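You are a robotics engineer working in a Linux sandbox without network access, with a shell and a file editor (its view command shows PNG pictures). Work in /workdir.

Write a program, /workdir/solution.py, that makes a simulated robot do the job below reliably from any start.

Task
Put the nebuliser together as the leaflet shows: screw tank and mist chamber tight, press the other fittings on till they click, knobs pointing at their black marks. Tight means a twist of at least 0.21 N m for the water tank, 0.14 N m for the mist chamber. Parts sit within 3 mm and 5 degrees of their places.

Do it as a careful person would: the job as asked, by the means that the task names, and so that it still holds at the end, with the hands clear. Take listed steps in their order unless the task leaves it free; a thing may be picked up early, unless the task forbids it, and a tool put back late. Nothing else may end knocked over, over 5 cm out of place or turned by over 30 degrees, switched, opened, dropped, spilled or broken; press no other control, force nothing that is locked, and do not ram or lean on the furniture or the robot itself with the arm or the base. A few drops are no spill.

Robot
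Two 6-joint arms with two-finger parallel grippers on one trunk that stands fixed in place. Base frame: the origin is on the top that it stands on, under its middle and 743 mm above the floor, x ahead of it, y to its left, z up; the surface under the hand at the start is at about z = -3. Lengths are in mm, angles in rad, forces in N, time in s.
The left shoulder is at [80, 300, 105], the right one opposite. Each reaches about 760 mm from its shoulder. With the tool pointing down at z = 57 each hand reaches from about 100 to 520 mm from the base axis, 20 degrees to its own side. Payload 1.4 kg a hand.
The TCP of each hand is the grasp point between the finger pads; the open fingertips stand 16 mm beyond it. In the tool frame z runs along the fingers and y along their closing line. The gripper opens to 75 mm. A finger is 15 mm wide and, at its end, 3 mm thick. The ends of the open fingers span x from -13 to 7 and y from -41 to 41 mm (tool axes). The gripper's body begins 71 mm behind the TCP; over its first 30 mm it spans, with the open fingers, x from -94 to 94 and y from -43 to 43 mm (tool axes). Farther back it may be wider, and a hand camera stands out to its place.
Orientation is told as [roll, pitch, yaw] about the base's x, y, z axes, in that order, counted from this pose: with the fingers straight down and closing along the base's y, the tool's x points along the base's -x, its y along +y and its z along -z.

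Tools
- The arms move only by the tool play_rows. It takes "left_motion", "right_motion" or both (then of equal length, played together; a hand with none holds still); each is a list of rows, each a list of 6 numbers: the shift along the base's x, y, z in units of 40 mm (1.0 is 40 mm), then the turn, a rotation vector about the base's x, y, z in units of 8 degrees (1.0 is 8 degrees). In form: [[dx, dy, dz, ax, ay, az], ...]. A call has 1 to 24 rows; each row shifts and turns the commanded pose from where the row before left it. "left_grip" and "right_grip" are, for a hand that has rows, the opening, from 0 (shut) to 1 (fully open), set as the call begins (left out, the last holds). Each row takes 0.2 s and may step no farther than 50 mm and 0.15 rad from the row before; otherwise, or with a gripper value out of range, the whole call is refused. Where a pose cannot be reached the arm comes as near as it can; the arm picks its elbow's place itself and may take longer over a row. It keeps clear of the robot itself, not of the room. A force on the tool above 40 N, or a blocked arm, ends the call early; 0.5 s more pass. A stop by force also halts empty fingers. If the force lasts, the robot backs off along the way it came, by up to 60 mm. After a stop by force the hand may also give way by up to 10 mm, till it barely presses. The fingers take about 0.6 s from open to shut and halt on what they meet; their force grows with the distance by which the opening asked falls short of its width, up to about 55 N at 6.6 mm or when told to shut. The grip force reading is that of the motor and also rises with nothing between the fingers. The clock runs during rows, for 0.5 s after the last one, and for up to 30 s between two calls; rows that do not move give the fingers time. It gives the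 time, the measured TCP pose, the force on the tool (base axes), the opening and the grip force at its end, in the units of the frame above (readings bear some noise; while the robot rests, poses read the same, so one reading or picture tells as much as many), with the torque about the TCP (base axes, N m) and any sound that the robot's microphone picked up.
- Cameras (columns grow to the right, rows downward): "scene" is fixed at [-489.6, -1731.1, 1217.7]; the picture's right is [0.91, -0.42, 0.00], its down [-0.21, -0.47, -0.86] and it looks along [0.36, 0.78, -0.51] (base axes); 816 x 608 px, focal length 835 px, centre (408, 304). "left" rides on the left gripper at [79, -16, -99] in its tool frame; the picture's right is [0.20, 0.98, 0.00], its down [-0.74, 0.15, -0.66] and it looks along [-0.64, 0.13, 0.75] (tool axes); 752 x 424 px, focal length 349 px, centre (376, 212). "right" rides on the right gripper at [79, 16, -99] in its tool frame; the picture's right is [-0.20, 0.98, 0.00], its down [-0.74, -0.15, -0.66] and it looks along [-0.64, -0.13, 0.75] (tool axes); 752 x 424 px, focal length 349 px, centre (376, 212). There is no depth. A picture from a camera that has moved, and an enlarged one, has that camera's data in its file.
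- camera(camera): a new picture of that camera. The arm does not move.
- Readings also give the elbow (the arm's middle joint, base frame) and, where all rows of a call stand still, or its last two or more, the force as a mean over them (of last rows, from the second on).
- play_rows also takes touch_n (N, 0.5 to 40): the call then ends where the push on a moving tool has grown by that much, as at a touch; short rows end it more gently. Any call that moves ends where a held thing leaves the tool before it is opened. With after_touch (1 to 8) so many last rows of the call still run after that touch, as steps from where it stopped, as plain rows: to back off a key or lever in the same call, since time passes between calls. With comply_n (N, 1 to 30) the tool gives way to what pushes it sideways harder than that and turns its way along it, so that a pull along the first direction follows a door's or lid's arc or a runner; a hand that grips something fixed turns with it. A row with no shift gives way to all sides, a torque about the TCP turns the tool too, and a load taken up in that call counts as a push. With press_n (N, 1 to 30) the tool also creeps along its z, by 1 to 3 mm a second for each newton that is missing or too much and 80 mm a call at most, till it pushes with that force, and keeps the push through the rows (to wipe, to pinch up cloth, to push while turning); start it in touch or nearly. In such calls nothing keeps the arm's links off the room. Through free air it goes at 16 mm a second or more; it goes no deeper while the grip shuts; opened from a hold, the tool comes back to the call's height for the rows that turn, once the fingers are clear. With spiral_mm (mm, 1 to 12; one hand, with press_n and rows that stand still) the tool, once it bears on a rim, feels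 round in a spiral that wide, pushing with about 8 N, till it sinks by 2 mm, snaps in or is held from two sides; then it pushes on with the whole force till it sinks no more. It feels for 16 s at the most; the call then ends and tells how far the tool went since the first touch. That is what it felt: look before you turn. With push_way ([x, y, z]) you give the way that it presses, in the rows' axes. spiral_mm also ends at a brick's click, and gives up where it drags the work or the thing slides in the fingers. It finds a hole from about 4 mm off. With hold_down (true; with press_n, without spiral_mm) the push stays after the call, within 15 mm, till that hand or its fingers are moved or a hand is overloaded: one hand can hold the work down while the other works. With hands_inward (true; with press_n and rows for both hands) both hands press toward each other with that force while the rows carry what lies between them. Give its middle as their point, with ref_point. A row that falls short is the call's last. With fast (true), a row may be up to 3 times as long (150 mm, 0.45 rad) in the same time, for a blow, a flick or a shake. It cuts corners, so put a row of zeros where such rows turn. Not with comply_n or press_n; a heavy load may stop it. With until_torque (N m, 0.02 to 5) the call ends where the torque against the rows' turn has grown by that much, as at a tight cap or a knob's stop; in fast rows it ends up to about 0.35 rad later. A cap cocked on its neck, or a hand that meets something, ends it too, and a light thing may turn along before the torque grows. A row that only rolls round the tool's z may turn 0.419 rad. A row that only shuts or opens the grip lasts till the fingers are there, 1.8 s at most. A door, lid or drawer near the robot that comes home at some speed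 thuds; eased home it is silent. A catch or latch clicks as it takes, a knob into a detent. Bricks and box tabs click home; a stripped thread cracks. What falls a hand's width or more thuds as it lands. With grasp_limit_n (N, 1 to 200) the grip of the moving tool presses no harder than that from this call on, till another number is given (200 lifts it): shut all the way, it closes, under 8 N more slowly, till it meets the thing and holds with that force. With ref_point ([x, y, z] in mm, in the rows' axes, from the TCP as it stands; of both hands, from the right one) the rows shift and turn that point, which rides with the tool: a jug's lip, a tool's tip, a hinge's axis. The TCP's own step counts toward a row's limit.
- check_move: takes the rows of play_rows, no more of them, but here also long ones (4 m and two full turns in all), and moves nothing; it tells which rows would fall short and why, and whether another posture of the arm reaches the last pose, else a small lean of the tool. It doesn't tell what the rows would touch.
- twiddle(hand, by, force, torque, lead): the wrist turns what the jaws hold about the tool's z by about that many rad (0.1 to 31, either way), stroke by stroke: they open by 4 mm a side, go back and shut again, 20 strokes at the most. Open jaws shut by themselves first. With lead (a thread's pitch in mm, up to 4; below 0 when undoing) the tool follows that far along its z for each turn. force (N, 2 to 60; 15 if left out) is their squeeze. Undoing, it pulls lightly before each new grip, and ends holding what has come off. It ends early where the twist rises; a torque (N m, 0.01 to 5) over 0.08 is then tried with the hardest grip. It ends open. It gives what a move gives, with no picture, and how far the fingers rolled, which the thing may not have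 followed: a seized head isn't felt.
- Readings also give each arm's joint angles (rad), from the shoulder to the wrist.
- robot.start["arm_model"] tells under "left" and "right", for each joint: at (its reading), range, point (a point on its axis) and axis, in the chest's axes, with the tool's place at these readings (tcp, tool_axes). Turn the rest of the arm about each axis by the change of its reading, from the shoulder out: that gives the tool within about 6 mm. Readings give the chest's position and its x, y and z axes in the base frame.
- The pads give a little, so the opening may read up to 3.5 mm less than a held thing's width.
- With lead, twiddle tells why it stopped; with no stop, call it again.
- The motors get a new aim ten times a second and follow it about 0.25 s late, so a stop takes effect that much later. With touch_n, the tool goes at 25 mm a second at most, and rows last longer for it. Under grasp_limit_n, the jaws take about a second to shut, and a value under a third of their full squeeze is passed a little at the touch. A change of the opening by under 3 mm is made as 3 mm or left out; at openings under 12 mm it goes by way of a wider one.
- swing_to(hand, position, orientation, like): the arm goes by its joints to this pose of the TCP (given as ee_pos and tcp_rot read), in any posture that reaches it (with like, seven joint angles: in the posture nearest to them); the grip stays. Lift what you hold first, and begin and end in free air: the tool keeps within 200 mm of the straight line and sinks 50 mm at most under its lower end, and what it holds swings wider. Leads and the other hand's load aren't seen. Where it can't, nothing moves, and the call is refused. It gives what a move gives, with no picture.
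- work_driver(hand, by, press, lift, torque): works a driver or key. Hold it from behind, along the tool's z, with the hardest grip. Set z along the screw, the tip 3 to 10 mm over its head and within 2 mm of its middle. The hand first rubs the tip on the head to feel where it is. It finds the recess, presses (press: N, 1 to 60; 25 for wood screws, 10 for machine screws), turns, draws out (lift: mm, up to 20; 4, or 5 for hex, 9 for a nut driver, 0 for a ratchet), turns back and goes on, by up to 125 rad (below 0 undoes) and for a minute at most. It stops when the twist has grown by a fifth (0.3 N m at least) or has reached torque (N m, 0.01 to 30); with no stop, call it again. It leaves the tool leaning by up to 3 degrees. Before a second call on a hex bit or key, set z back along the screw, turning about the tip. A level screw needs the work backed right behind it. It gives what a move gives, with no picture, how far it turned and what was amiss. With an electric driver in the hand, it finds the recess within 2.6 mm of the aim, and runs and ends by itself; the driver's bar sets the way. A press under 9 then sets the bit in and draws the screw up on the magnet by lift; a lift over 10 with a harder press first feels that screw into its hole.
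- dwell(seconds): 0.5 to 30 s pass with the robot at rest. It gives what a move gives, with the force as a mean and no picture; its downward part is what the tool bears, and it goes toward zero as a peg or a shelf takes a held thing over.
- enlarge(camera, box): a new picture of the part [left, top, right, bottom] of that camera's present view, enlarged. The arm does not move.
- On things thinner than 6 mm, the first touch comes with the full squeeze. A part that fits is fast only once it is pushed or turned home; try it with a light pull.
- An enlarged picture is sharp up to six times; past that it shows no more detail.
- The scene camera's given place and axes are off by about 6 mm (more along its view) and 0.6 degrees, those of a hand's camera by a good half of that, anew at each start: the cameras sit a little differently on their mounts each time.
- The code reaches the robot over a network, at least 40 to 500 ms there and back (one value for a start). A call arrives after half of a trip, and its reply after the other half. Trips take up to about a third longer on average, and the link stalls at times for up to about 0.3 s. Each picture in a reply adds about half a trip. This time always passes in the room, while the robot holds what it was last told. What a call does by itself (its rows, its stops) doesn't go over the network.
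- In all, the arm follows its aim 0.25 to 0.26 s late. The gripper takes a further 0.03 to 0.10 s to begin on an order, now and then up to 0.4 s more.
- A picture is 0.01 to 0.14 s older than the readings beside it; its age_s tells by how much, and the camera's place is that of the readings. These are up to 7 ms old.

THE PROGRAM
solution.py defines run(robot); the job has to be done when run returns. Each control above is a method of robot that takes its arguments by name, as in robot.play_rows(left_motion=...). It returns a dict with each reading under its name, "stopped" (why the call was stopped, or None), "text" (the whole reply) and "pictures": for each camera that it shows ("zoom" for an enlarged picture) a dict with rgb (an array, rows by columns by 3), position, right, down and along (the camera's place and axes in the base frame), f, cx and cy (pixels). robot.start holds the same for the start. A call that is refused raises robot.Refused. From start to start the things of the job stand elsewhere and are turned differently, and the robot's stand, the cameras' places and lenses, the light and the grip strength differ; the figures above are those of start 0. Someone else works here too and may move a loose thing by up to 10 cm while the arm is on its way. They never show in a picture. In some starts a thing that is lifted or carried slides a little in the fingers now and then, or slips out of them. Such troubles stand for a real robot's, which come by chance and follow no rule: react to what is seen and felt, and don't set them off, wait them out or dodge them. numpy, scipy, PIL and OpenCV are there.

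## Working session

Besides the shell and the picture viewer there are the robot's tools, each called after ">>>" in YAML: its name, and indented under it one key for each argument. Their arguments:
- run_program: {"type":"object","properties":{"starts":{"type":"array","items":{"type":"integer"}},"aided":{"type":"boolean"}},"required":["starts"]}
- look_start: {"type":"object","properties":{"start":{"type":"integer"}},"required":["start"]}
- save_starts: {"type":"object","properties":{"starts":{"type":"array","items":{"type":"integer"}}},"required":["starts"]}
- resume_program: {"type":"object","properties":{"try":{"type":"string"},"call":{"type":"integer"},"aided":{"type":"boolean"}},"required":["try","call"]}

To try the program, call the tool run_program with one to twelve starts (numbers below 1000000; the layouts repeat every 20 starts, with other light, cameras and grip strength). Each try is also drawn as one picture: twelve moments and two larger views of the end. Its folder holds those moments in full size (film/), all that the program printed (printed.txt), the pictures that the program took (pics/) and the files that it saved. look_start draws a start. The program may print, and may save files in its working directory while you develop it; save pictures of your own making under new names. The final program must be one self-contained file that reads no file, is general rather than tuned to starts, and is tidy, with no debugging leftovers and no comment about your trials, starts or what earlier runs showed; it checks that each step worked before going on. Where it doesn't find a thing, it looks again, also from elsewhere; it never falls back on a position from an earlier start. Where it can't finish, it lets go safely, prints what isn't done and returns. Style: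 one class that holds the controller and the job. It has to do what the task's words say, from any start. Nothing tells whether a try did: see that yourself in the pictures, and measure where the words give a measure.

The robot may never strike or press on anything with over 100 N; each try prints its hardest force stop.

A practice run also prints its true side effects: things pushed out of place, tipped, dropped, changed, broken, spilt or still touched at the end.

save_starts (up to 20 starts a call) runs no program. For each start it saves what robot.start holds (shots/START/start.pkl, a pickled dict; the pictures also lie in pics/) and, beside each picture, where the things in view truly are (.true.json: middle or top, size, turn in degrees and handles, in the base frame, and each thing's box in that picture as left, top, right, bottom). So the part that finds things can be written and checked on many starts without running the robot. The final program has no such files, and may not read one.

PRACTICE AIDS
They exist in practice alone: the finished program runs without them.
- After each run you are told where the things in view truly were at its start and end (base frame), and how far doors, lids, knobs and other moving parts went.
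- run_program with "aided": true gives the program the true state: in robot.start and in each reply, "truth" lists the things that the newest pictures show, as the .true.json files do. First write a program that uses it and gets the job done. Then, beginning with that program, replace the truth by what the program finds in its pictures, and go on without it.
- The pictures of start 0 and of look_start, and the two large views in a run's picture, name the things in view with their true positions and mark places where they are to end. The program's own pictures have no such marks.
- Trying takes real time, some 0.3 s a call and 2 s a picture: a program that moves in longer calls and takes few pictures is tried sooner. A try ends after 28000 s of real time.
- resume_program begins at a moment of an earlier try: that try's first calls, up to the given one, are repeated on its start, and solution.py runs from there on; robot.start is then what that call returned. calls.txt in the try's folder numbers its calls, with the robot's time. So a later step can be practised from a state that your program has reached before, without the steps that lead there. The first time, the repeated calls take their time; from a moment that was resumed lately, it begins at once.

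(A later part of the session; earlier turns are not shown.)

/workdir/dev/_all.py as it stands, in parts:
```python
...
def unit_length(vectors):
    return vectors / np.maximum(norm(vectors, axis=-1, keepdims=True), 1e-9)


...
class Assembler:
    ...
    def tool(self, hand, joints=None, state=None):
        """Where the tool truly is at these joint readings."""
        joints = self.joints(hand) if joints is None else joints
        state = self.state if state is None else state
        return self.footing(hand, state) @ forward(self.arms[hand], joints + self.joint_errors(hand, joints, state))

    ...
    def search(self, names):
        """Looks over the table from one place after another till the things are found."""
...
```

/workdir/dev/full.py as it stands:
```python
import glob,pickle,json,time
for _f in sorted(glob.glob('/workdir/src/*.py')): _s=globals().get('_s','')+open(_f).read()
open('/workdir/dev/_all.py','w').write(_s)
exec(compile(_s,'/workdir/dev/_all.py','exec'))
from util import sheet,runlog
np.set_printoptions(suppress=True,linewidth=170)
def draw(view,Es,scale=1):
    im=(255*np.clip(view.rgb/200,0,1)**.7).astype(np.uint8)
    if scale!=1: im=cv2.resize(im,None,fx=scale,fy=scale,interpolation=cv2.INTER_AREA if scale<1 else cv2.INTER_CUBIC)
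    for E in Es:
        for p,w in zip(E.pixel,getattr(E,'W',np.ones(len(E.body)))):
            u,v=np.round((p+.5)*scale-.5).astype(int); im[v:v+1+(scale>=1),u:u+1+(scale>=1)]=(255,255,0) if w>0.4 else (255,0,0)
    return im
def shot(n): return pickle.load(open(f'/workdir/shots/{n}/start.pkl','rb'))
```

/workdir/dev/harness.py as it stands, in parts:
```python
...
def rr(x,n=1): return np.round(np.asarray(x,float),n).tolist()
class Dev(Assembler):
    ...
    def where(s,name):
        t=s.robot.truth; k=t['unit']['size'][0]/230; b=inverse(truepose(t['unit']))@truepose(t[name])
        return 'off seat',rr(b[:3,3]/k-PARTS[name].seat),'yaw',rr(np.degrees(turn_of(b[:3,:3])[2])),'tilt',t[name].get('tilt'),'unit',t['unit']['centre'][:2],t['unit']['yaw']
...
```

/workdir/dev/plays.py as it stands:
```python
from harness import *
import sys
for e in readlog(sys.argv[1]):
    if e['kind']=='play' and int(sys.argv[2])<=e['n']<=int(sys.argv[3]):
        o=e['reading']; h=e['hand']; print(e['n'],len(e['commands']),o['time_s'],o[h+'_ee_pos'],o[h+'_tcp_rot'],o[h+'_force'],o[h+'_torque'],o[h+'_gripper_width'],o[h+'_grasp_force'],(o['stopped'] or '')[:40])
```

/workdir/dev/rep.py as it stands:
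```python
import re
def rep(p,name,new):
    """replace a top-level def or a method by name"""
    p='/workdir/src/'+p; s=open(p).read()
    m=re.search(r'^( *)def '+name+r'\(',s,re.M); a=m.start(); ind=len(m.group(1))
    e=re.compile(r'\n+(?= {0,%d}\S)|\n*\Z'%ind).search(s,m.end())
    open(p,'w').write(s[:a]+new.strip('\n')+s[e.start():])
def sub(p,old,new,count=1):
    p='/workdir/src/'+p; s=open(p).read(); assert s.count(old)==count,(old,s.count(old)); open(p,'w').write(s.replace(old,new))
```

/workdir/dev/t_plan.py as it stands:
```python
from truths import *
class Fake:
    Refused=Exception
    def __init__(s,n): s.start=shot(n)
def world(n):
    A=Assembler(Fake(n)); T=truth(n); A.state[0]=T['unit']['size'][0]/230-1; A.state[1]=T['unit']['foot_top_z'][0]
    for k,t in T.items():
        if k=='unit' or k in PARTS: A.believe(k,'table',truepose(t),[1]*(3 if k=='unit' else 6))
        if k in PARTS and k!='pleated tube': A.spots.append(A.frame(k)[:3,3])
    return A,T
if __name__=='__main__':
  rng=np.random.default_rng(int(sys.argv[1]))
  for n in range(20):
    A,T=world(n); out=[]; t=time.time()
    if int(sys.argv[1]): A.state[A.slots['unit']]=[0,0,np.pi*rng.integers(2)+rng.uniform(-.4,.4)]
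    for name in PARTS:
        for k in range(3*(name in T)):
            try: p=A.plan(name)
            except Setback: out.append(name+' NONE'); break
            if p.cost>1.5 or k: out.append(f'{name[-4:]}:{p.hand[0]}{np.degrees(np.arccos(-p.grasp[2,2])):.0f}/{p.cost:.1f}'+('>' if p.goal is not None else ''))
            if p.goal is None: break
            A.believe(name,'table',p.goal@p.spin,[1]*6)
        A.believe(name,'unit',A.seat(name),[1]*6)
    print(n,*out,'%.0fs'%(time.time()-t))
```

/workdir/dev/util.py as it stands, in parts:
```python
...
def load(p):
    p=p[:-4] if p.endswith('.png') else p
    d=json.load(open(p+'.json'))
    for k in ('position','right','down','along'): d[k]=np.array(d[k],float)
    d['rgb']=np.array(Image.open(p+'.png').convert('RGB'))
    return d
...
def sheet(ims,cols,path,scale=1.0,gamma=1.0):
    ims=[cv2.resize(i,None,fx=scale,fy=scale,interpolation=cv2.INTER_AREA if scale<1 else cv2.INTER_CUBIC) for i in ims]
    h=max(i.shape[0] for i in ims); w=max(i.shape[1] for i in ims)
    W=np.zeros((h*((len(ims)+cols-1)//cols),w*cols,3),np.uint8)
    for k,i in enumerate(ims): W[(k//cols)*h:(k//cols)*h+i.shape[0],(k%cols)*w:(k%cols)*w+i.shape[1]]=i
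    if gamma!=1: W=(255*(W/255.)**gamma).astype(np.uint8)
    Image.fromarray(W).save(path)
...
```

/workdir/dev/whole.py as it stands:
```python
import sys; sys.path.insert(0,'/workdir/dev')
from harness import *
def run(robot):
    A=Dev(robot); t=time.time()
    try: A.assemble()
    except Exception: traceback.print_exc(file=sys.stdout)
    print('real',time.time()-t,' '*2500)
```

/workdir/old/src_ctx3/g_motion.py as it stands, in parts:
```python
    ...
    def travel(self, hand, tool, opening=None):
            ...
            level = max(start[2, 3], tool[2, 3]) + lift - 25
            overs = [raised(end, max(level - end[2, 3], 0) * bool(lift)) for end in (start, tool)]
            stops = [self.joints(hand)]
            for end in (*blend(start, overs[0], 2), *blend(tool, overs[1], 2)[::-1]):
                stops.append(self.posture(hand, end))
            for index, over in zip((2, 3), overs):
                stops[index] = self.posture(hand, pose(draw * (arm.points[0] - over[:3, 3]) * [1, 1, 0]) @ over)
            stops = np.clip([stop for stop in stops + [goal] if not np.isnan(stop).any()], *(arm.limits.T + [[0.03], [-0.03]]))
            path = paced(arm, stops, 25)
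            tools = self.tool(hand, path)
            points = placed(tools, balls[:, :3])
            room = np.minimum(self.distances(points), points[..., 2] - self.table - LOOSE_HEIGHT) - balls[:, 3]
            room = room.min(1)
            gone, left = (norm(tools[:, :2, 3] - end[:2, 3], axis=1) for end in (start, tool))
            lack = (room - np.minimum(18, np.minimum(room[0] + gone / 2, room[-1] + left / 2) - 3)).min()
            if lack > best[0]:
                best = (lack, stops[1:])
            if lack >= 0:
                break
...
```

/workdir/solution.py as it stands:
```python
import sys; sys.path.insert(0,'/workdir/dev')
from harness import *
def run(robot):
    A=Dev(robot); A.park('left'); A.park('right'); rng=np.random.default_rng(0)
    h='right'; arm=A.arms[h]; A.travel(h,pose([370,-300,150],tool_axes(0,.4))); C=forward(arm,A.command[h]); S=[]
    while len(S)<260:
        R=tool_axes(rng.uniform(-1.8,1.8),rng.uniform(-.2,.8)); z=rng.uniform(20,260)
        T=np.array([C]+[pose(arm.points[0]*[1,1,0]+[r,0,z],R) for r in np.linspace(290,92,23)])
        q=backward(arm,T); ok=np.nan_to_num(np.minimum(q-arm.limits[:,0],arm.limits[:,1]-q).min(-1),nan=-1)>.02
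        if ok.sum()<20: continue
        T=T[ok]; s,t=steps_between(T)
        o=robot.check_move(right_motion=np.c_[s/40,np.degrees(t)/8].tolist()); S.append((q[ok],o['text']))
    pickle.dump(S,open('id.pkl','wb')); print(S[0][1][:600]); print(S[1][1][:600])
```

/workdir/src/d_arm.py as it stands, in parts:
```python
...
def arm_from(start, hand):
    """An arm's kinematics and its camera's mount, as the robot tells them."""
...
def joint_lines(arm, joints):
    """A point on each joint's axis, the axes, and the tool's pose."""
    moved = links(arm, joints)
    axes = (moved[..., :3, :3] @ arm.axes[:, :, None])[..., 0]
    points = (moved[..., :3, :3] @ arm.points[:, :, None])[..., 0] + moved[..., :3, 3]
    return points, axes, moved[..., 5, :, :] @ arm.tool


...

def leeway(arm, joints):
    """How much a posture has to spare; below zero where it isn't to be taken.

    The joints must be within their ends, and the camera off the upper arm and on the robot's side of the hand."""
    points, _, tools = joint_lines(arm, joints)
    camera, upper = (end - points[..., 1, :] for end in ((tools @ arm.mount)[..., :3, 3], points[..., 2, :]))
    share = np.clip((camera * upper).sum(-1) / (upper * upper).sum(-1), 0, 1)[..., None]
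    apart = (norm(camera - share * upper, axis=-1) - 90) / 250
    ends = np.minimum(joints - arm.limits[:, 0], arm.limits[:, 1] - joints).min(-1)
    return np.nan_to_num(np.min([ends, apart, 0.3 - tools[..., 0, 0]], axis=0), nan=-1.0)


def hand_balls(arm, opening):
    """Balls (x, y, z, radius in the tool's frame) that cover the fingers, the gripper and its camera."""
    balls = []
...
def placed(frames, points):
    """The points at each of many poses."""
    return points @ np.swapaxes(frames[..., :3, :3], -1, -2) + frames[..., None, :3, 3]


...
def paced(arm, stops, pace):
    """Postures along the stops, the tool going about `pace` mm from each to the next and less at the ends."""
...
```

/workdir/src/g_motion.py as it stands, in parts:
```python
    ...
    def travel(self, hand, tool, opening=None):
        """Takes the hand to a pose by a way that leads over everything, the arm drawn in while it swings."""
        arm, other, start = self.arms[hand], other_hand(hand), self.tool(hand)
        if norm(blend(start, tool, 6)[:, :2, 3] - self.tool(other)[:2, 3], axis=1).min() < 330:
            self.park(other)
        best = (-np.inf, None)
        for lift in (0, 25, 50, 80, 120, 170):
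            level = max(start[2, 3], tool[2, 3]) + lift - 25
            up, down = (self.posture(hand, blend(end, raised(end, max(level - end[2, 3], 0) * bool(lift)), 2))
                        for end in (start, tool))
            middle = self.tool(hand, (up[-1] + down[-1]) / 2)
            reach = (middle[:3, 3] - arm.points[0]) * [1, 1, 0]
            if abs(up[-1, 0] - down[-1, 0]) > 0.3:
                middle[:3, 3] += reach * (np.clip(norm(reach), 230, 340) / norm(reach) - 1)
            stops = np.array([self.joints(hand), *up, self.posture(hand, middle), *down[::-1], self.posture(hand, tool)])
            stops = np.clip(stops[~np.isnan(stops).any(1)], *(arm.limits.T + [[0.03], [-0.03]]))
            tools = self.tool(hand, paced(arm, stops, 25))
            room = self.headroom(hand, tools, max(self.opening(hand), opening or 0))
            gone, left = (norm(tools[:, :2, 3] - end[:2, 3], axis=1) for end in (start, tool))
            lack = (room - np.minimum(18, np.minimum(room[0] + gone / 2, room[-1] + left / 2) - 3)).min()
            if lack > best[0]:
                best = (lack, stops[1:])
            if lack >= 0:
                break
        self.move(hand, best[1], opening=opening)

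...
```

```bash
cd /workdir/dev && cat > t_tmp.py <<'E'
from harness import *
import re,collections
from scipy.optimize import least_squares
S=pickle.load(open('../runs/023_start5/id.pkl','rb')); arm=arm_from(shot(5),'right')
B=[];OK=[]
for q,t in S:
    m=re.search(r'\(row (\d+): ([^;]*); short by ([\d.]+)',t)
    if not m: OK+=list(q[1:]); continue
    k=int(m[1])
    if k==1 or 'body' not in m[2]: print(k,m[2],rr(q[k],2)); continue
    OK+=list(q[1:k]); f=min(float(m[3])/9,1); B.append(q[k]*(1-f)+q[k-1]*f)
B=np.array(B); OK=np.array(OK); print(len(B),len(OK))
def feat(q):
    P,ax,T=joint_lines(arm,q); u=unit_length(P[:,2]-P[:,1]); n=np.cross(ax[:,1],u); F=np.stack([u,n,ax[:,1]],1)
    return np.einsum('nij,nj->ni',F,(T@arm.mount)[:,:3,3]-P[:,1]),np.einsum('nij,nj->ni',F,T[:,:3,3]-P[:,1]),(T@arm.mount)[:,:3,3]-P[:,1],T[:,:3,3]-P[:,1]
c,t,cw,tw=feat(B); l=leeway(arm,B); print(np.percentile(l*250+90,[0,10,25,50,75,90,100]).round())
im=np.full((500,1000,3),255,np.uint8)
def plot(q,col,r):
    c,t,cw,tw=feat(q)
    for k,x in enumerate((c,t)):
        for p in x: cv2.circle(im,(int(k*500+np.hypot(p[1],p[2])*2),int(330-p[0]*1.5)),r,col,-1)
plot(OK,(160,200,160),1); plot(B,(255,0,0),2)
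for k in range(0,1000,100): im[:,k]=0
im[330]=0; im[180]=100
sheet([im],1,'../pics/a.png')
E
python t_tmp.py
```

```text
163 5029
[ 49.  61.  73.  97. 121. 135. 160.]
```

View /workdir/pics/a.png

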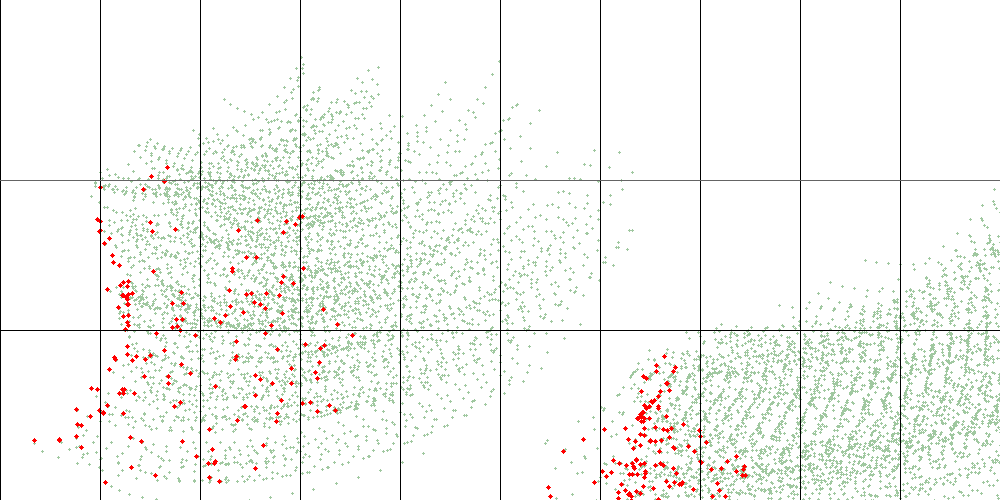

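```bash
cd /workdir/dev && sed -i '/^def feat/,$d' t_tmp.py && cat >> t_tmp.py <<'E'
def segd(p,a,b):
    u=b-a; s=np.clip(((p-a)*u).sum(-1)/(u*u).sum(-1),0,1)[...,None]; return norm(p-a-s*u,axis=-1)
def parts(x,q):
    P,ax,T=joint_lines(arm,q); out=[]
    pts=np.vstack([arm.mount[:3,3]+x[:3],[x[3],0,x[4]],[x[5],0,x[6]]])
    p=placed(T,pts)
    d=np.stack([segd(p,P[:,1:2],P[:,2:3])-x[10],norm(p-P[:,1:2],axis=-1),segd(p,P[:,:1]*[1,1,0],P[:,:1])-x[11]],-1)-x[7:10,None]
    return d.reshape(len(q),-1)
rng=np.random.default_rng(0); best=None
for k in range(12):
    x0=np.r_[0,0,0,-30,-70,0,0,64,80,60,-10,0]+rng.normal(size=12)*[0,0,0,20,20,20,20,0,10,10,5,5]*(k>0)
    r=least_squares(lambda x:np.r_[parts(x,B).min(1),np.minimum(parts(x,OK[::3]).min(1),0),.3*x[:3]],x0,loss='soft_l1')
    if best is None or r.cost<best.cost: best=r
x=best.x; print(x.round(0),best.cost); d=parts(x,B); print(np.percentile(d.min(1),[0,5,25,50,75,95,100]).round(1),collections.Counter(d.argmin(1).tolist()))
P,ax,T=joint_lines(arm,B)
for i in np.argsort(-d.min(1))[:8]: print(rr(d[i].min()),d[i].argmin(),rr(B[i],2),rr(T[i,:3,3],0))
E
python t_tmp.py
```

```text
163 5029
[  7.   1.  -7. -39. -60. -26. -18.  63. 115. 102. -16.  15.] 631.9008867555053
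[-19.3  -8.1  -2.    1.1   4.    8.6  10.7] Counter({4: 82, 1: 32, 7: 29, 0: 10, 2: 9, 8: 1})
10.7 4 [0.23, -0.46, 2.54, 1.04, 1.55, -0.83] [184.0, -300.0, 33.0]
10.5 4 [0.22, -0.47, 2.54, 1.05, 1.54, -0.86] [185.0, -300.0, 35.0]
10.3 4 [-0.15, -0.62, 2.53, 1.09, 1.21, -1.19] [197.0, -300.0, 51.0]
9.8 4 [0.17, -0.51, 2.55, 1.03, 1.5, -0.85] [185.0, -300.0, 34.0]
9.6 4 [0.11, -0.57, 2.47, 1.14, 1.5, -0.59] [178.0, -300.0, 62.0]
9.1 0 [0.09, -0.4, 2.36, 1.14, 1.55, -0.37] [197.0, -300.0, 70.0]
9.1 4 [0.08, -0.57, 2.53, 1.08, 1.42, -0.93] [188.0, -300.0, 46.0]
8.9 4 [0.02, -0.58, 2.59, 1.0, 1.36, -1.03] [191.0, -300.0, 30.0]
```

```bash
cd /workdir/dev && sed -i '/^def segd/,$d' t_tmp.py && cat >> t_tmp.py <<'E'
def segd(p,a,b):
    u=b-a; s=np.clip(((p-a)*u).sum(-1)/(u*u).sum(-1),0,1)[...,None]; return norm(p-a-s*u,axis=-1)
def parts(x,q):
    P,ax,T=joint_lines(arm,q)
    pts=np.vstack([arm.mount[:3,3],[x[0],x[1],x[2]],[x[0],-x[1],x[2]],[x[5],0,x[6]]])
    return segd(placed(T,pts),P[:,1:2]-x[8]*UP,P[:,2:3])-[x[3],x[4],x[4],x[7]]
rng=np.random.default_rng(0); best=None
def res(x):
    b=parts(x,B).min(1); return np.where(b>0,4*b,b*.6)
for k in range(30):
    r=least_squares(res,np.r_[-30,30,-60,70,90,0,0,60,0]+rng.normal(size=9)*20*(k>0),loss='soft_l1')
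    if best is None or r.cost<best.cost: best=r
x=best.x; print(x.round(0),best.cost); d=parts(x,B); print(np.percentile(d.min(1),[0,5,25,50,75,95,100]).round(1),collections.Counter(d.argmin(1).tolist()))
P,ax,T=joint_lines(arm,B)
for i in np.argsort(-d.min(1))[:5]: print(rr(d[i].min()),d[i].argmin(),rr(B[i],2),rr(T[i,:3,3],0))
E
python t_tmp.py
```

```text
163 5029
[ -1.  51. -51.  73.  65. -26.  -1. 105.  14.] 385.7901844811209
[-21.9 -13.9  -5.3  -3.   -0.8   0.8   7.6] Counter({0: 54, 2: 40, 1: 39, 3: 30})
7.6 0 [0.22, -0.86, 2.8, 0.58, 1.92, 0.44] [241.0, -300.0, 30.0]
3.2 2 [-0.12, -0.54, 2.54, 1.15, 1.74, 1.64] [194.0, -300.0, 39.0]
3.0 0 [-0.01, -0.64, 2.54, 0.63, 1.55, -0.02] [276.0, -300.0, 72.0]
2.6 1 [0.28, -0.53, 2.58, 1.08, 1.53, -1.49] [194.0, -300.0, 30.0]
1.0 0 [-0.13, -0.61, 2.54, 0.68, 1.3, -0.42] [268.0, -300.0, 65.0]
```

```bash
cd /workdir/dev && python - <<'E'
from rep import *
rep('d_arm.py','leeway','''
def leeway(arm, joints):
    """How much a posture has to spare; below zero where it isn\'t to be taken.

    The joints must be within their ends, the hand off its own upper arm and its camera on the robot\'s side."""
    points, _, tools = joint_lines(arm, joints)
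    shoulder = points[..., 1:2, :] - 14 * UP
    upper = points[..., 2:3, :] - shoulder
    hand = placed(tools, np.array([arm.mount[:3, 3], (0, 51, -51), (0, -51, -51), (-26, 0, 0)])) - shoulder
    share = np.clip((hand * upper).sum(-1) / (upper * upper).sum(-1), 0, 1)[..., None]
    apart = (norm(hand - share * upper, axis=-1) - [75, 65, 65, 105]).min(-1) / 200
    ends = np.minimum(joints - arm.limits[:, 0], arm.limits[:, 1] - joints).min(-1)
    return np.nan_to_num(np.min([ends, apart, 0.3 - tools[..., 0, 0]], axis=0), nan=-1.0)
''')
sub('g_motion.py','''            tools = self.tool(hand, paced(arm, stops, 25))
''','''            path = paced(arm, stops, 25)
            tools = self.tool(hand, path)
''')
sub('g_motion.py','''            if lack > best[0]:''','''            lack = min(lack, 200 * leeway(arm, path[1:]).min())
            if lack > best[0]:''')
E
python t_plan.py 0 | cut -c1-150; cp whole.py ../solution.py
```

```text
0 knob:r5/2.6 iece:r15/5.1> iece:r20/0.9 4s
1 2s
2 pack:r30/1.6 knob:l30/1.6 knob:r25/2.2 iece:r15/4.5> iece:l25/0.7 5s
3 1s
4 2s
5  cup:l5/2.0 pack:r15/4.0> pack:l20/0.4 knob:l30/3.9 knob:r15/3.9> knob:l15/0.3 iece:r15/5.2> iece:l30/1.2 13s
6 pack:r15/4.2> pack:r15/0.4 knob:r25/2.6 iece:r15/6.2> iece:l40/2.0 7s
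7 2s
8 knob:r15/4.2> knob:l25/0.5 iece:r15/4.7> iece:l30/0.8 10s
9 2s
10 iece:r15/4.5> iece:l30/0.7 4s
11 pack:r15/3.7> pack:l20/0.2 knob:r15/3.9> knob:l15/0.3 iece:r15/4.1> iece:l20/0.5 13s
12 2s
13 pack:r15/3.8> pack:l20/0.3 knob:r15/3.7> knob:l15/0.3 iece:r15/3.9> iece:l20/0.3 13s
14 pack:r15/4.0> pack:r15/0.2 knob:r15/3.5 iece:r15/5.0> iece:l30/1.0 6s
15 pack:r15/2.9 iece:l40/3.1 2s
16 pack:r10/3.3 knob:r15/2.2 iece:r15/5.5> iece:r25/1.1 4s
17 pack:r15/4.2> pack:r15/0.4 knob:r25/2.4 iece:r30/4.9> iece:l25/0.9 7s
18 iece:r30/5.3> iece:l20/1.2 5s
19 iece:r15/5.2> iece:l35/1.4 5s
```

>>> run_program:
  starts: [5,6]
  aided: true

```text
start 5: the program ran to its end; ended at 995 s after 442 calls; force stops 0; side effects: none; picture: runs/024_start5/film.png
truly, at the start (base frame, mm): nebuliser unit middle [287.0, 173.0, 27.0], turned 101.0 degrees; dose cup middle [174.0, 358.0, 15.0], turned -76.0 degrees; mist baffle middle [220.0, 436.0, 24.0], turned -76.0 degrees; air filter middle [296.0, -118.0, 9.0], turned -76.0 degrees; water tank middle [267.0, 508.0, 17.0], turned -76.0 degrees; mist chamber middle [143.0, 481.0, 29.0], turned -76.0 degrees; pleated tube middle [297.0, 390.0, 19.0], turned -76.0 degrees; mouthpiece middle [402.0, -19.0, 12.0], turned -76.0 degrees; filter cover middle [288.0, -43.0, 12.0], turned -76.0 degrees; battery pack middle [443.0, -141.0, 21.0], turned -56.0 degrees; timer knob middle [303.0, -194.0, 4.0], turned -51.0 degrees; mist knob middle [374.0, -173.0, 4.0], turned -111.0 degrees; nebuliser leaflet middle [522.0, 224.0, 123.0], turned -76.0 degrees; controls tray middle [358.0, -102.0, -3.0], turned -76.0 degrees; chamber tray middle [221.0, 431.0, -1.0], turned -76.0 degrees
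truly, at the end (base frame, mm): nebuliser unit middle [285.0, 177.0, 27.0], turned 98.0 degrees; dose cup middle [294.0, 110.0, 81.0], turned 159.0 degrees; mist baffle middle [294.0, 110.0, 93.0], turned 152.0 degrees; air filter middle [380.0, -92.0, 9.0], turned -57.0 degrees; water tank middle [294.0, 110.0, 66.0], turned 144.0 degrees; mist chamber middle [294.0, 110.0, 112.0], turned -150.0 degrees; pleated tube middle [297.0, 390.0, 19.0], turned -76.0 degrees; mouthpiece middle [402.0, -19.0, 12.0], turned -76.0 degrees; filter cover middle [288.0, -43.0, 12.0], turned -76.0 degrees; battery pack middle [443.0, -141.0, 21.0], turned -56.0 degrees; timer knob middle [303.0, -194.0, 4.0], turned -51.0 degrees; mist knob middle [374.0, -173.0, 4.0], turned -111.0 degrees; chamber tray middle [221.0, 431.0, -1.0], turned -76.0 degrees; nebuliser leaflet middle [522.0, 224.0, 123.0], turned -76.0 degrees

start 6: the program ran to its end; ended at 965 s after 502 calls; force stops 0; side effects: none; picture: runs/024_start6/film.png
truly, at the start (base frame, mm): nebuliser unit middle [326.0, -35.0, 31.0], turned -180.0 degrees; dose cup middle [243.0, 196.0, 19.0], turned -77.0 degrees; mist baffle middle [291.0, 271.0, 28.0], turned -77.0 degrees; air filter middle [349.0, -285.0, 14.0], turned -77.0 degrees; water tank middle [340.0, 341.0, 21.0], turned -77.0 degrees; mist chamber middle [216.0, 319.0, 33.0], turned -77.0 degrees; pleated tube middle [366.0, 223.0, 23.0], turned -77.0 degrees; mouthpiece middle [459.0, -189.0, 16.0], turned -77.0 degrees; filter cover middle [343.0, -209.0, 16.0], turned -77.0 degrees; battery pack middle [496.0, -313.0, 26.0], turned -57.0 degrees; timer knob middle [353.0, -361.0, 9.0], turned -52.0 degrees; mist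 knob middle [426.0, -343.0, 9.0], turned -112.0 degrees; controls tray middle [412.0, -271.0, 2.0], turned -77.0 degrees; chamber tray middle [292.0, 266.0, 3.0], turned -77.0 degrees; nebuliser leaflet middle [586.0, 50.0, 128.0], turned -77.0 degrees
truly, at the end (base frame, mm): nebuliser unit middle [329.0, -2.0, 31.0], turned 147.0 degrees; dose cup middle [386.0, -39.0, 85.0], turned -122.0 degrees; mist baffle middle [385.0, -38.0, 96.0], turned -165.0 degrees; air filter middle [350.0, -287.0, 14.0], turned -73.0 degrees; water tank middle [386.0, -39.0, 70.0], turned 133.0 degrees; mist chamber middle [386.0, -39.0, 115.0], turned 142.0 degrees; pleated tube middle [366.0, 223.0, 23.0], turned -77.0 degrees; mouthpiece middle [459.0, -189.0, 16.0], turned -77.0 degrees; filter cover middle [343.0, -209.0, 16.0], turned -77.0 degrees; battery pack middle [496.0, -313.0, 26.0], turned -57.0 degrees; timer knob middle [353.0, -361.0, 9.0], turned -52.0 degrees; mist knob middle [426.0, -343.0, 9.0], turned -112.0 degrees; chamber tray middle [292.0, 266.0, 3.0], turned -77.0 degrees; controls tray middle [412.0, -271.0, 2.0], turned -77.0 degrees
```

```bash
cd /workdir && cat > dev/p.sh <<'E'
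#!/bin/bash
# p.sh RUN [from-pattern] [lines]: the log without fits
grep -v -e '^   fit' -e 'torque grew' -e '^== over' /workdir/runs/$1/printed.txt | sed -n "/${2:-.}/,\$p" | cut -c1-${W:-150} | sed 's/, / /g' | head -${3:-70}
E
chmod +x dev/p.sh; dev/p.sh 024_start5 . 62; echo; dev/p.sh 024_start6 . 75
```

```text
== attempt water tank @46 t=112.1
  plan water tank left cost 0.22 tilt 15.0 w 59.4  0.2 s
  ALIGN water tank err [-0.5 -0.0 0.8 0.2 1] off seat [-0.8 -0.9 16.3] yaw 91.0 tilt 1
     in 6.0 [0.1 -0.8 5.3] F [-0.3 -0.8 3.8] Tz 0.02 w 57.3
     turn 63.0 [0.6 -0.7 4.5] F [-4.2 1.3 2.4] Tz 0.15 w 57.3
     turn 110.0 [-0.4 1.5 6.0] F [-0.7 0.4 0.1] Tz -0.07 w 57.3
     turn 115.0 [-0.2 1.5 5.9] F [-0.1 1.0 -0.7] Tz -0.08 w 57.3
     turn 239.0 [1.0 -0.1 3.9] F [-2.9 4.0 3.0] Tz 0.12 w 57.3
     turn 406.0 [-0.2 0.2 1.3] F [-1.2 -0.4 -0.2] Tz 0.07 w 57.6
     turn 412.0 [0.1 -0.0 1.3] F [-0.6 -0.2 -0.3] Tz 0.13 w 57.6
     turn 418.0 [0.1 -0.0 1.3] F [0.0 0.1 -0.6] Tz 0.11 w 57.6
     turn 423.0 [0.2 -0.3 1.4] F [0.2 -0.8 0.1] Tz 0.11 w 57.6
     turn 429.0 [0.2 -0.2 1.3] F [0.1 -1.4 0.3] Tz 0.11 w 57.6
     turn 435.0 [0.4 -0.3 1.4] F [-0.3 -0.1 -0.4] Tz 0.13 w 57.9
     turn 441.0 [-0.1 0.2 1.2] F [-0.1 -0.9 0.4] Tz 0.19 w 57.9
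     turn 446.0 [0.3 1.0 0.4] F [-3.4 0.4 4.8] Tz 1.34 w 57.9
     turn 452.0 [0.1 0.9 0.4] F [0.4 -1.6 4.0] Tz 1.12 w 57.9
  END water tank True off seat [0.3 -0.2 0.2] yaw 45.0 tilt 0 unit [287.0 173.0] 101.0 | seen [-0.2 -0.0 0.2] [0.1 0.6 -0.0]
== attempt dose cup @111 t=269.7
  plan dose cup left cost 2.04 tilt 5.0 w 47.2  0.1 s
  ALIGN dose cup err [1.2 -0.7 -1.8 0.1 0] off seat [0.5 0.8 33.4] yaw 76.0 tilt 0
     in 6.0 [0.7 -0.5 -0.8] F [1.6 -0.6 2.4] Tz 0.01 w 42.2
     press 14.0 [0.7 -0.6 -2.2] F [0.5 -0.5 12.5] Tz 0.03 w 42.2
     press 20.0 [0.6 -0.7 -3.1] F [1.5 -0.7 19.9] Tz -0.04 w 42.2
  END dose cup True off seat [0.5 0.8 0.3] yaw 75.0 tilt 0 unit [287.0 173.0] 101.0 | seen [0.4 0.6 0.2] [0.1 0.1 0.0]
== attempt mist baffle @141 t=325.5
  plan mist baffle left cost 0.37 tilt 20.0 w 12.7  0.1 s
  ALIGN mist baffle err [0.8 -0.2 0.6 0.2 0] off seat [-0.4 1.0 39.4] yaw 75.0 tilt 0
     in 6.0 [-0.8 -0.3 -0.6] F [2.1 -2.0 5.1] Tz 0.02 w 11.5
     press 14.0 [-0.2 0.2 -1.5] F [0.2 -2.2 14.8] Tz 0.0 w 11.5
     press 20.0 [0.6 0.8 -2.2] F [1.3 -2.0 21.1] Tz -0.01 w 11.5
  END mist baffle True off seat [-1.5 0.2 0.6] yaw 75.0 tilt 0 unit [287.0 173.0] 101.0 | seen [-0.7 0.5 0.2] [-0.4 -0.0 -0.0]
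== attempt mist chamber @169 t=379.3
  plan mist chamber left cost 0.43 tilt 15.0 w 63.1  0.1 s
  ALIGN mist chamber err [0.0 -0.1 0.1 0.1 0] off seat [-0.6 0.0 44.8] yaw 51.0 tilt 0
     in 6.0 [0.7 1.1 6.6] F [-1.0 1.3 -0.8] Tz -0.07 w 60.8
     turn 63.0 [0.8 0.7 4.9] F [-4.7 2.0 3.0] Tz 0.05 w 60.8
     turn 241.0 [1.9 0.4 3.2] F [-7.6 2.6 0.6] Tz 0.14 w 61.1
     turn 246.0 [-0.9 2.5 5.4] F [-0.6 -0.2 0.0] Tz -0.05 w 61.4
     turn 252.0 [-0.6 2.6 5.3] F [-2.0 0.7 -0.1] Tz -0.09 w 61.4
     turn 258.0 [-0.8 2.7 5.2] F [-0.7 0.8 -0.7] Tz -0.06 w 61.4
     turn 264.0 [-0.5 2.5 5.2] F [0.4 0.9 0.1] Tz -0.08 w 61.4
     turn 424.0 [2.7 -0.1 2.9] F [-5.4 2.1 1.4] Tz 0.09 w 61.4
     turn 434.0 [-1.0 2.7 3.3] F [-1.4 0.4 0.2] Tz -0.05 w 61.4
     turn 444.0 [-0.5 2.6 3.3] F [-0.3 1.0 0.4] Tz -0.05 w 61.4
     turn 601.0 [2.8 -0.4 1.3] F [-4.6 1.3 3.1] Tz 0.09 w 61.4
     turn 607.0 [-0.0 2.2 1.1] F [-1.0 1.6 -0.3] Tz -0.09 w 61.4
     turn 613.0 [-0.1 1.9 1.0] F [-0.1 0.5 0.3] Tz -0.06 w 61.4
     turn 619.0 [0.2 2.2 0.9] F [-0.9 1.0 0.9] Tz -0.07 w 61.4
     turn 625.0 [0.1 1.6 0.8] F [0.1 0.8 0.3] Tz -0.02 w 61.4
     turn 631.0 [0.0 1.6 0.7] F [-1.0 1.1 0.2] Tz -0.08 w 61.4
     turn 642.0 [0.1 1.5 0.9] F [-0.5 0.9 0.1] Tz -0.05 w 61.4
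     turn 681.0 [-0.8 -2.0 -0.2] F [-0.3 -0.6 0.7] Tz 0.14 w 60.5
     turn 687.0 [-0.8 -2.3 -0.2] F [-0.4 0.2 1.3] Tz 0.1 w 60.5
     turn 693.0 [-0.9 -2.2 -0.2] F [0.4 0.4 1.2] Tz 0.06 w 60.5
     turn 699.0 [-0.8 -2.4 -0.2] F [0.9 0.4 -0.2] Tz 0.11 w 60.5
     turn 704.0 [-0.8 -2.4 -0.2] F [0.2 0.1 1.9] Tz 0.08 w 60.5
     turn 710.0 [-0.7 -2.3 -0.2] F [-0.2 0.2 0.2] Tz 0.05 w 60.8
     turn 716.0 [-0.8 -2.4 -0.2] F [0.6 0.0 0.6] Tz 0.09 w 60.8
     turn 722.0 [-0.6 -2.6 -0.2] F [0.3 -0.5 -0.6] Tz 0.1 w 60.8
     turn 727.0 [-0.7 -2.3 -0.2] F [0.4 0.8 0.4] Tz 0.09 w 60.8
     turn 733.0 [-0.4 -2.8 -0.2] F [0.4 0.0 0.2] Tz 0.06 w 60.8

== attempt water tank @27 t=64.4
  plan water tank left cost 0.26 tilt 20.0 w 59.2  0.2 s
  ALIGN water tank err [-0.3 0.5 1.9 0.5 0] off seat [-1.6 1.9 16.1] yaw 38.0 tilt 0
     in 6.0 [1.5 0.1 5.8] F [1.7 -1.0 5.0] Tz 0.0 w 57.1
     turn 52.0 [1.4 -0.9 5.1] F [-5.7 3.3 1.5] Tz 0.07 w 57.1
     turn 57.0 [0.3 -0.4 13.6] F [-0.5 -0.9 -0.7] Tz 0.0 w 57.8
     turn 63.0 [0.6 -1.5 13.4] F [-5.9 8.2 -5.8] Tz 0.0 w 57.8
     turn 69.0 [0.4 -1.4 13.5] F [0.2 -0.3 -1.4] Tz -0.02 w 57.8
     turn 74.0 [0.9 -0.9 13.6] F [-0.1 1.2 -1.4] Tz -0.02 w 57.8
     turn 80.0 [0.2 -1.4 13.3] F [-3.6 3.7 -3.5] Tz 0.01 w 57.8
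     turn 86.0 [1.2 -0.3 13.5] F [1.5 -1.1 0.0] Tz 0.02 w 57.8
     turn 92.0 [0.6 -1.1 13.2] F [-4.6 5.9 -4.3] Tz -0.04 w 57.8
     turn 97.0 [1.4 -0.6 13.2] F [-4.0 4.6 -2.6] Tz -0.04 w 57.8
     turn 103.0 [1.0 -0.7 13.5] F [-5.9 4.8 -3.9] Tz -0.05 w 57.8
     turn 109.0 [0.8 -0.9 13.4] F [-1.8 2.4 -2.4] Tz -0.01 w 57.8
     turn 115.0 [1.2 -0.6 13.4] F [-3.9 5.0 -4.6] Tz 0.0 w 57.8
     turn 120.0 [1.0 -0.7 13.5] F [-0.4 0.5 -2.1] Tz -0.05 w 57.8
     turn 128.0 [1.3 -0.5 13.3] F [-2.7 3.6 -3.3] Tz -0.05 w 57.8
     turn 133.0 [1.4 -0.1 12.9] F [-3.3 3.9 -2.1] Tz -0.07 w 57.8
     turn 139.0 [1.3 -0.3 12.8] F [-3.7 2.0 -2.7] Tz -0.03 w 57.8
     turn 145.0 [0.9 -0.4 12.9] F [-2.1 2.7 -2.0] Tz -0.03 w 57.8
     turn 199.0 [1.0 -0.4 12.3] F [2.6 -3.4 1.1] Tz 0.0 w 57.8
     turn 234.0 [1.1 -1.3 10.6] F [-3.0 1.8 3.8] Tz 0.13 w 57.8
     turn 240.0 [1.7 -0.4 13.4] F [0.5 -0.3 -1.0] Tz 0.02 w 56.8
     turn 246.0 [1.6 -0.6 13.4] F [-2.1 1.1 -0.8] Tz 0.04 w 56.8
     turn 252.0 [2.2 -0.1 13.4] F [-1.1 1.5 -1.9] Tz -0.01 w 56.8
     turn 257.0 [1.8 -0.5 13.4] F [-0.2 -0.3 -0.9] Tz -0.01 w 56.8
     turn 263.0 [1.8 -0.5 13.4] F [0.3 0.7 -2.7] Tz -0.03 w 56.8
     turn 269.0 [1.9 -0.2 13.4] F [-0.7 1.6 -3.3] Tz -0.05 w 56.8
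     turn 275.0 [2.2 0.0 13.4] F [0.0 0.4 0.2] Tz -0.02 w 56.8
     turn 280.0 [2.3 0.1 13.4] F [-0.3 1.6 -2.2] Tz -0.04 w 56.8
     turn 286.0 [1.9 -0.4 13.3] F [-2.7 3.0 -1.9] Tz -0.02 w 56.8
     turn 292.0 [1.9 -0.4 13.4] F [-2.2 0.7 -2.8] Tz -0.07 w 56.8
     turn 297.0 [1.8 -0.4 13.3] F [-0.3 1.0 -0.5] Tz -0.03 w 56.8
     turn 303.0 [2.0 -0.4 13.3] F [1.2 -0.5 -0.3] Tz -0.01 w 56.8
     turn 309.0 [3.1 -0.1 13.2] F [-7.0 9.2 -6.2] Tz -0.02 w 56.8
     turn 315.0 [2.3 -1.0 13.4] F [0.4 -0.5 -1.7] Tz -0.04 w 56.8
     turn 320.0 [2.2 -1.1 13.3] F [0.1 0.2 0.1] Tz 0.0 w 56.8
     turn 326.0 [2.7 -0.7 13.3] F [-0.7 0.4 -0.1] Tz -0.01 w 56.8
     turn 332.0 [2.3 -1.1 13.4] F [0.1 0.4 0.4] Tz -0.03 w 56.8
     turn 338.0 [2.2 -1.3 13.4] F [-1.5 0.7 -1.4] Tz -0.01 w 56.8
     turn 343.0 [2.9 -0.1 13.3] F [0.0 1.1 -2.6] Tz -0.07 w 56.8
     turn 349.0 [2.9 -0.8 13.4] F [-3.7 3.8 -3.9] Tz -0.05 w 56.8
     turn 355.0 [3.1 -0.5 13.5] F [-0.3 0.6 0.1] Tz -0.03 w 56.8
     turn 360.0 [3.3 -0.4 13.5] F [0.5 0.5 -1.6] Tz -0.01 w 56.8
     turn 366.0 [3.1 -0.6 13.4] F [-3.0 2.5 -1.9] Tz -0.02 w 56.8
     turn 372.0 [3.2 -1.3 13.3] F [-7.0 9.9 -6.9] Tz -0.05 w 56.8
     turn 378.0 [2.7 -1.5 13.6] F [0.0 0.7 -2.8] Tz -0.06 w 56.8
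     turn 383.0 [2.8 -1.4 13.5] F [-4.3 3.1 -2.1] Tz -0.01 w 56.8
     turn 389.0 [3.0 -1.3 13.5] F [-1.4 2.1 -3.6] Tz -0.07 w 56.8
     turn 395.0 [2.9 -1.4 13.4] F [-2.1 1.4 -1.6] Tz -0.02 w 56.8
     turn 401.0 [2.8 -1.5 13.4] F [-0.8 2.0 -0.3] Tz -0.02 w 56.8
     turn 406.0 [2.9 -1.5 13.5] F [0.0 0.5 -1.7] Tz -0.07 w 56.8
     turn 510.0 [1.2 -3.8 10.6] F [-6.7 5.4 1.5] Tz 0.08 w 56.8
     turn 516.0 [3.9 -1.7 13.9] F [-8.5 10.9 -7.2] Tz -0.07 w 57.8
     turn 521.0 [2.9 -2.3 14.1] F [-1.1 1.1 -1.4] Tz 0.0 w 57.8
     turn 527.0 [2.6 -4.0 14.0] F [-7.8 9.9 -7.9] Tz -0.13 w 57.8
     turn 533.0 [2.5 -3.8 14.1] F [-0.5 0.6 0.9] Tz -0.06 w 57.8
     turn 539.0 [3.1 -3.3 13.8] F [-3.2 4.5 -2.1] Tz -0.05 w 57.8
     turn 544.0 [2.6 -4.2 14.1] F [1.7 -2.8 2.0] Tz -0.07 w 57.8
     turn 550.0 [3.6 -4.6 13.8] F [-8.4 10.8 -7.2] Tz -0.09 w 57.8
     turn 556.0 [3.0 -5.1 13.7] F [0.4 -0.4 -0.4] Tz -0.08 w 57.8
     turn 562.0 [3.6 -4.8 13.6] F [-3.9 4.8 -4.8] Tz -0.04 w 57.8
     turn 567.0 [3.6 -4.9 13.7] F [-3.7 5.4 -4.6] Tz -0.07 w 57.8
     turn 573.0 [3.6 -4.9 13.6] F [-3.1 2.6 -1.8] Tz -0.05 w 57.8
     turn 579.0 [3.6 -5.1 13.7] F [-3.8 5.4 -3.7] Tz -0.07 w 57.8
     turn 584.0 [3.6 -5.0 13.6] F [0.7 -0.5 0.8] Tz -0.03 w 57.8
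     turn 667.0 [0.1 -9.6 12.8] F [0.6 -0.4 0.7] Tz 0.03 w 57.8
     turn 672.0 [-0.8 -9.5 12.5] F [4.8 -4.7 4.7] Tz -0.01 w 57.8
     turn 678.0 [-1.2 -8.8 12.3] F [0.7 -1.0 0.8] Tz 0.1 w 57.8
     turn 684.0 [-1.0 -8.5 12.6] F [1.2 -0.6 0.2] Tz 0.07 w 57.8
     turn 690.0 [-1.4 -9.0 12.6] F [2.0 -1.7 1.5] Tz 0.01 w 57.8
     turn 695.0 [-1.6 -8.9 12.7] F [2.6 -2.5 2.5] Tz 0.1 w 57.8
     turn 701.0 [-1.0 -7.4 12.6] F [4.3 -4.3 3.2] Tz 0.03 w 57.8
     turn 707.0 [-1.5 -7.3 12.6] F [4.7 -3.6 3.8] Tz 0.03 w 57.8
```

```bash
cd /workdir && grep -n 'over water' runs/024_start6/printed.txt; cd dev; python plays.py 024_start6 50 62 | sed 's/, / /g'; sed -i "s/-e '^== over'/-e '^== over' -e \"\${X:-^     turn}\"/" p.sh; ./p.sh 024_start5 'END mist cham' 16;  ./p.sh 024_start6 'END water' 50
```

```text
52:== over water tank @64 t=125.1
279:== over water tank @226 t=431.0
51 6 105.4 [395.5 -37.9 99.4] [0.003 -0.379 -0.82] [1.8 -1.8 0.4] [0.05 -0.01 -0.01] 57.4 53.7 
52 6 107.2 [395.3 -37.7 99.2] [0.004 -0.377 -0.815] [2.1 -3.6 1.0] [0.0 0.01 -0.04] 57.4 54.2 
53 5 108.8 [394.2 -35.5 96.1] [0.009 -0.366 -0.82] [2.5 -4.1 1.3] [0.05 0.05 0.03] 57.4 53.7 
54 6 110.6 [396.0 -38.4 101.5] [0.005 -0.38 -0.82] [-1.4 1.7 -1.5] [0.01 -0.02 0.02] 57.4 54.1 
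56 6 112.7 [393.9 -36.6 97.1] [0.0 -0.368 -0.817] [1.4 0.2 -0.4] [0.06 -0.03 -0.03] 57.4 53.4 
57 5 114.3 [394.9 -35.7 95.3] [0.007 -0.368 -0.814] [0.2 -0.6 1.8] [0.02 0.06 0.01] 57.4 53.5 
58 6 116.2 [394.8 -37.3 96.0] [0.004 -0.372 -0.819] [4.2 -3.9 2.5] [0.08 0.03 0.02] 57.4 53.8 
59 6 118.0 [394.4 -36.8 96.7] [-0.003 -0.37 -0.818] [1.5 -2.8 0.8] [0.0 0.02 0.06] 57.4 54.5 
61 6 120.1 [395.5 -36.4 97.3] [0.003 -0.373 -0.818] [1.4 -1.9 1.0] [0.03 0.06 -0.01] 57.4 54.0 
62 5 121.7 [395.5 -35.6 98.5] [0.009 -0.37 -0.817] [1.7 -2.3 1.0] [0.03 0.04 0.01] 57.4 53.8 
  END mist chamber True off seat [0.0 0.4 0.3] yaw 112.0 tilt 0 unit [285.0 177.0] 98.0 | seen [0.5 -0.4 0.2] [-0.0 -0.0 -0.0]
== attempt air filter @323 t=728.1
  plan air filter left cost 0.35 tilt 20.0 w 29.7  0.2 s
air filter: the fingers missed the air filter; trying again
== attempt air filter @343 t=775.5
  plan air filter left cost 0.36 tilt 20.0 w 29.7  0.2 s
air filter: the fingers missed the air filter; trying again
== attempt air filter @362 t=817.0
  plan air filter left cost 0.36 tilt 20.0 w 29.7  0.2 s
air filter: the fingers missed the air filter; trying again
== attempt air filter @378 t=852.1
  plan air filter left cost 0.36 tilt 20.0 w 29.7  0.2 s
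air filter: the fingers missed the air filter; trying again
== attempt air filter @397 t=893.3
  plan air filter left cost 0.36 tilt 20.0 w 29.7  0.2 s
air filter: the fingers missed the air filter; trying again
  END water tank False off seat [-0.2 0.2 -0.1] yaw -14.0 tilt 0 unit [329.0 -7.0] 151.0 | seen [-0.2 0.5 -0.1] [0.3 0.2 0.0]
== attempt water tank @216 t=408.6
  plan water tank right cost 0.32 tilt 20.0 w 59.1  0.2 s
  ALIGN water tank err [0.1 -0.0 0.2 0.4 0] off seat [-0.2 0.2 -0.1] yaw -14.0 tilt 0
     in 6.0 [0.4 0.7 -0.4] F [-0.6 1.5 7.5] Tz -0.07 w 56.8
  END water tank True off seat [0.6 0.7 -0.1] yaw -15.0 tilt 0 unit [329.0 -7.0] 151.0 | seen [-0.0 -0.0 0.5] [-0.1 0.5 0.0]
== attempt dose cup @243 t=459.4
  plan dose cup right cost 0.47 tilt 25.0 w 47.0  0.2 s
  ALIGN dose cup err [1.9 3.4 -1.8 0.2 1] off seat [1.3 3.3 32.4] yaw 92.0 tilt 1
     in 6.0 [3.4 3.8 24.4] F [-1.7 -0.6 6.1] Tz 0.05 w 43.2
     in 10.0 [3.5 4.5 23.9] F [-1.1 -1.7 7.7] Tz 0.02 w 43.2
     press 14.0 [4.0 5.0 23.2] F [1.4 2.0 13.0] Tz -0.01 w 43.2
     press 20.0 [5.6 6.3 21.8] F [-0.2 0.6 18.5] Tz -0.01 w 43.2
  END dose cup True off seat [0.6 0.7 0.1] yaw 88.0 tilt 0 unit [329.0 -7.0] 151.0 | seen [0.3 -0.2 -0.4] [0.2 -0.1 0.0]
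== attempt mist baffle @285 t=542.3
  plan mist baffle left cost 0.43 tilt 25.0 w 12.6  0.1 s
  ALIGN mist baffle err [1.0 1.0 0.1 0.3 0] off seat [0.6 0.7 35.5] yaw 47.0 tilt 0
     in 6.0 [-0.1 -0.5 -1.0] F [-5.7 4.5 -0.3] Tz 0.11 w 11.6
     press 14.0 [1.6 -1.4 -2.8] F [-2.6 3.5 9.6] Tz 0.01 w 11.6
     press 20.0 [3.5 -1.5 -4.1] F [-0.2 -0.2 17.3] Tz -0.04 w 11.6
  END mist baffle True off seat [1.4 1.2 -0.6] yaw 47.0 tilt 0 unit [329.0 -7.0] 151.0 | seen [0.3 0.5 -0.1] [-0.3 0.5 -0.0]
== attempt mist chamber @320 t=610.4
  plan mist chamber left cost 1.46 tilt 25.0 w 62.7  0.1 s
  ALIGN mist chamber err [1.1 0.2 0.3 0.2 0] off seat [0.6 0.7 41.6] yaw 149.0 tilt 0
     in 6.0 [0.8 1.0 4.4] F [7.5 -7.0 7.4] Tz -0.02 w 60.7
  END mist chamber True off seat [-0.6 -0.0 -0.3] yaw -5.0 tilt 0 unit [329.0 -2.0] 147.0 | seen [-0.5 -0.1 0.3] [0.1 0.3 0.0]
== attempt air filter @399 t=801.1
  plan air filter right cost 0.27 tilt 15.0 w 29.5  0.3 s
air filter: the fingers missed the air filter; trying again
== attempt air filter @415 t=829.1
  plan air filter right cost 0.27 tilt 15.0 w 29.5  0.3 s
air filter: the fingers missed the air filter; trying again
== attempt air filter @429 t=850.4
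  plan air filter right cost 0.27 tilt 15.0 w 29.5  0.3 s
air filter: the fingers missed the air filter; trying again
== attempt air filter @444 t=874.1
  plan air filter right cost 0.26 tilt 15.0 w 29.5  0.3 s
air filter: the fingers missed the air filter; trying again
== attempt air filter @458 t=895.3
  plan air filter right cost 0.26 tilt 15.0 w 29.5  0.3 s
air filter: the fingers missed the air filter; trying again
== attempt air filter @471 t=915.1
  plan air filter right cost 0.26 tilt 15.0 w 29.5  0.3 s
air filter: the fingers missed the air filter; trying again
== attempt air filter @485 t=936.2
  plan air filter right cost 0.26 tilt 15.0 w 29.5  0.3 s
air filter: the fingers missed the air filter; trying again
Stopped: the air filter can't be fitted. Not fitted: air filter battery pack filter cover timer knob mist knob pleated tube mouthpiece.
real 1035.2034993171692                                                                                                                               
```

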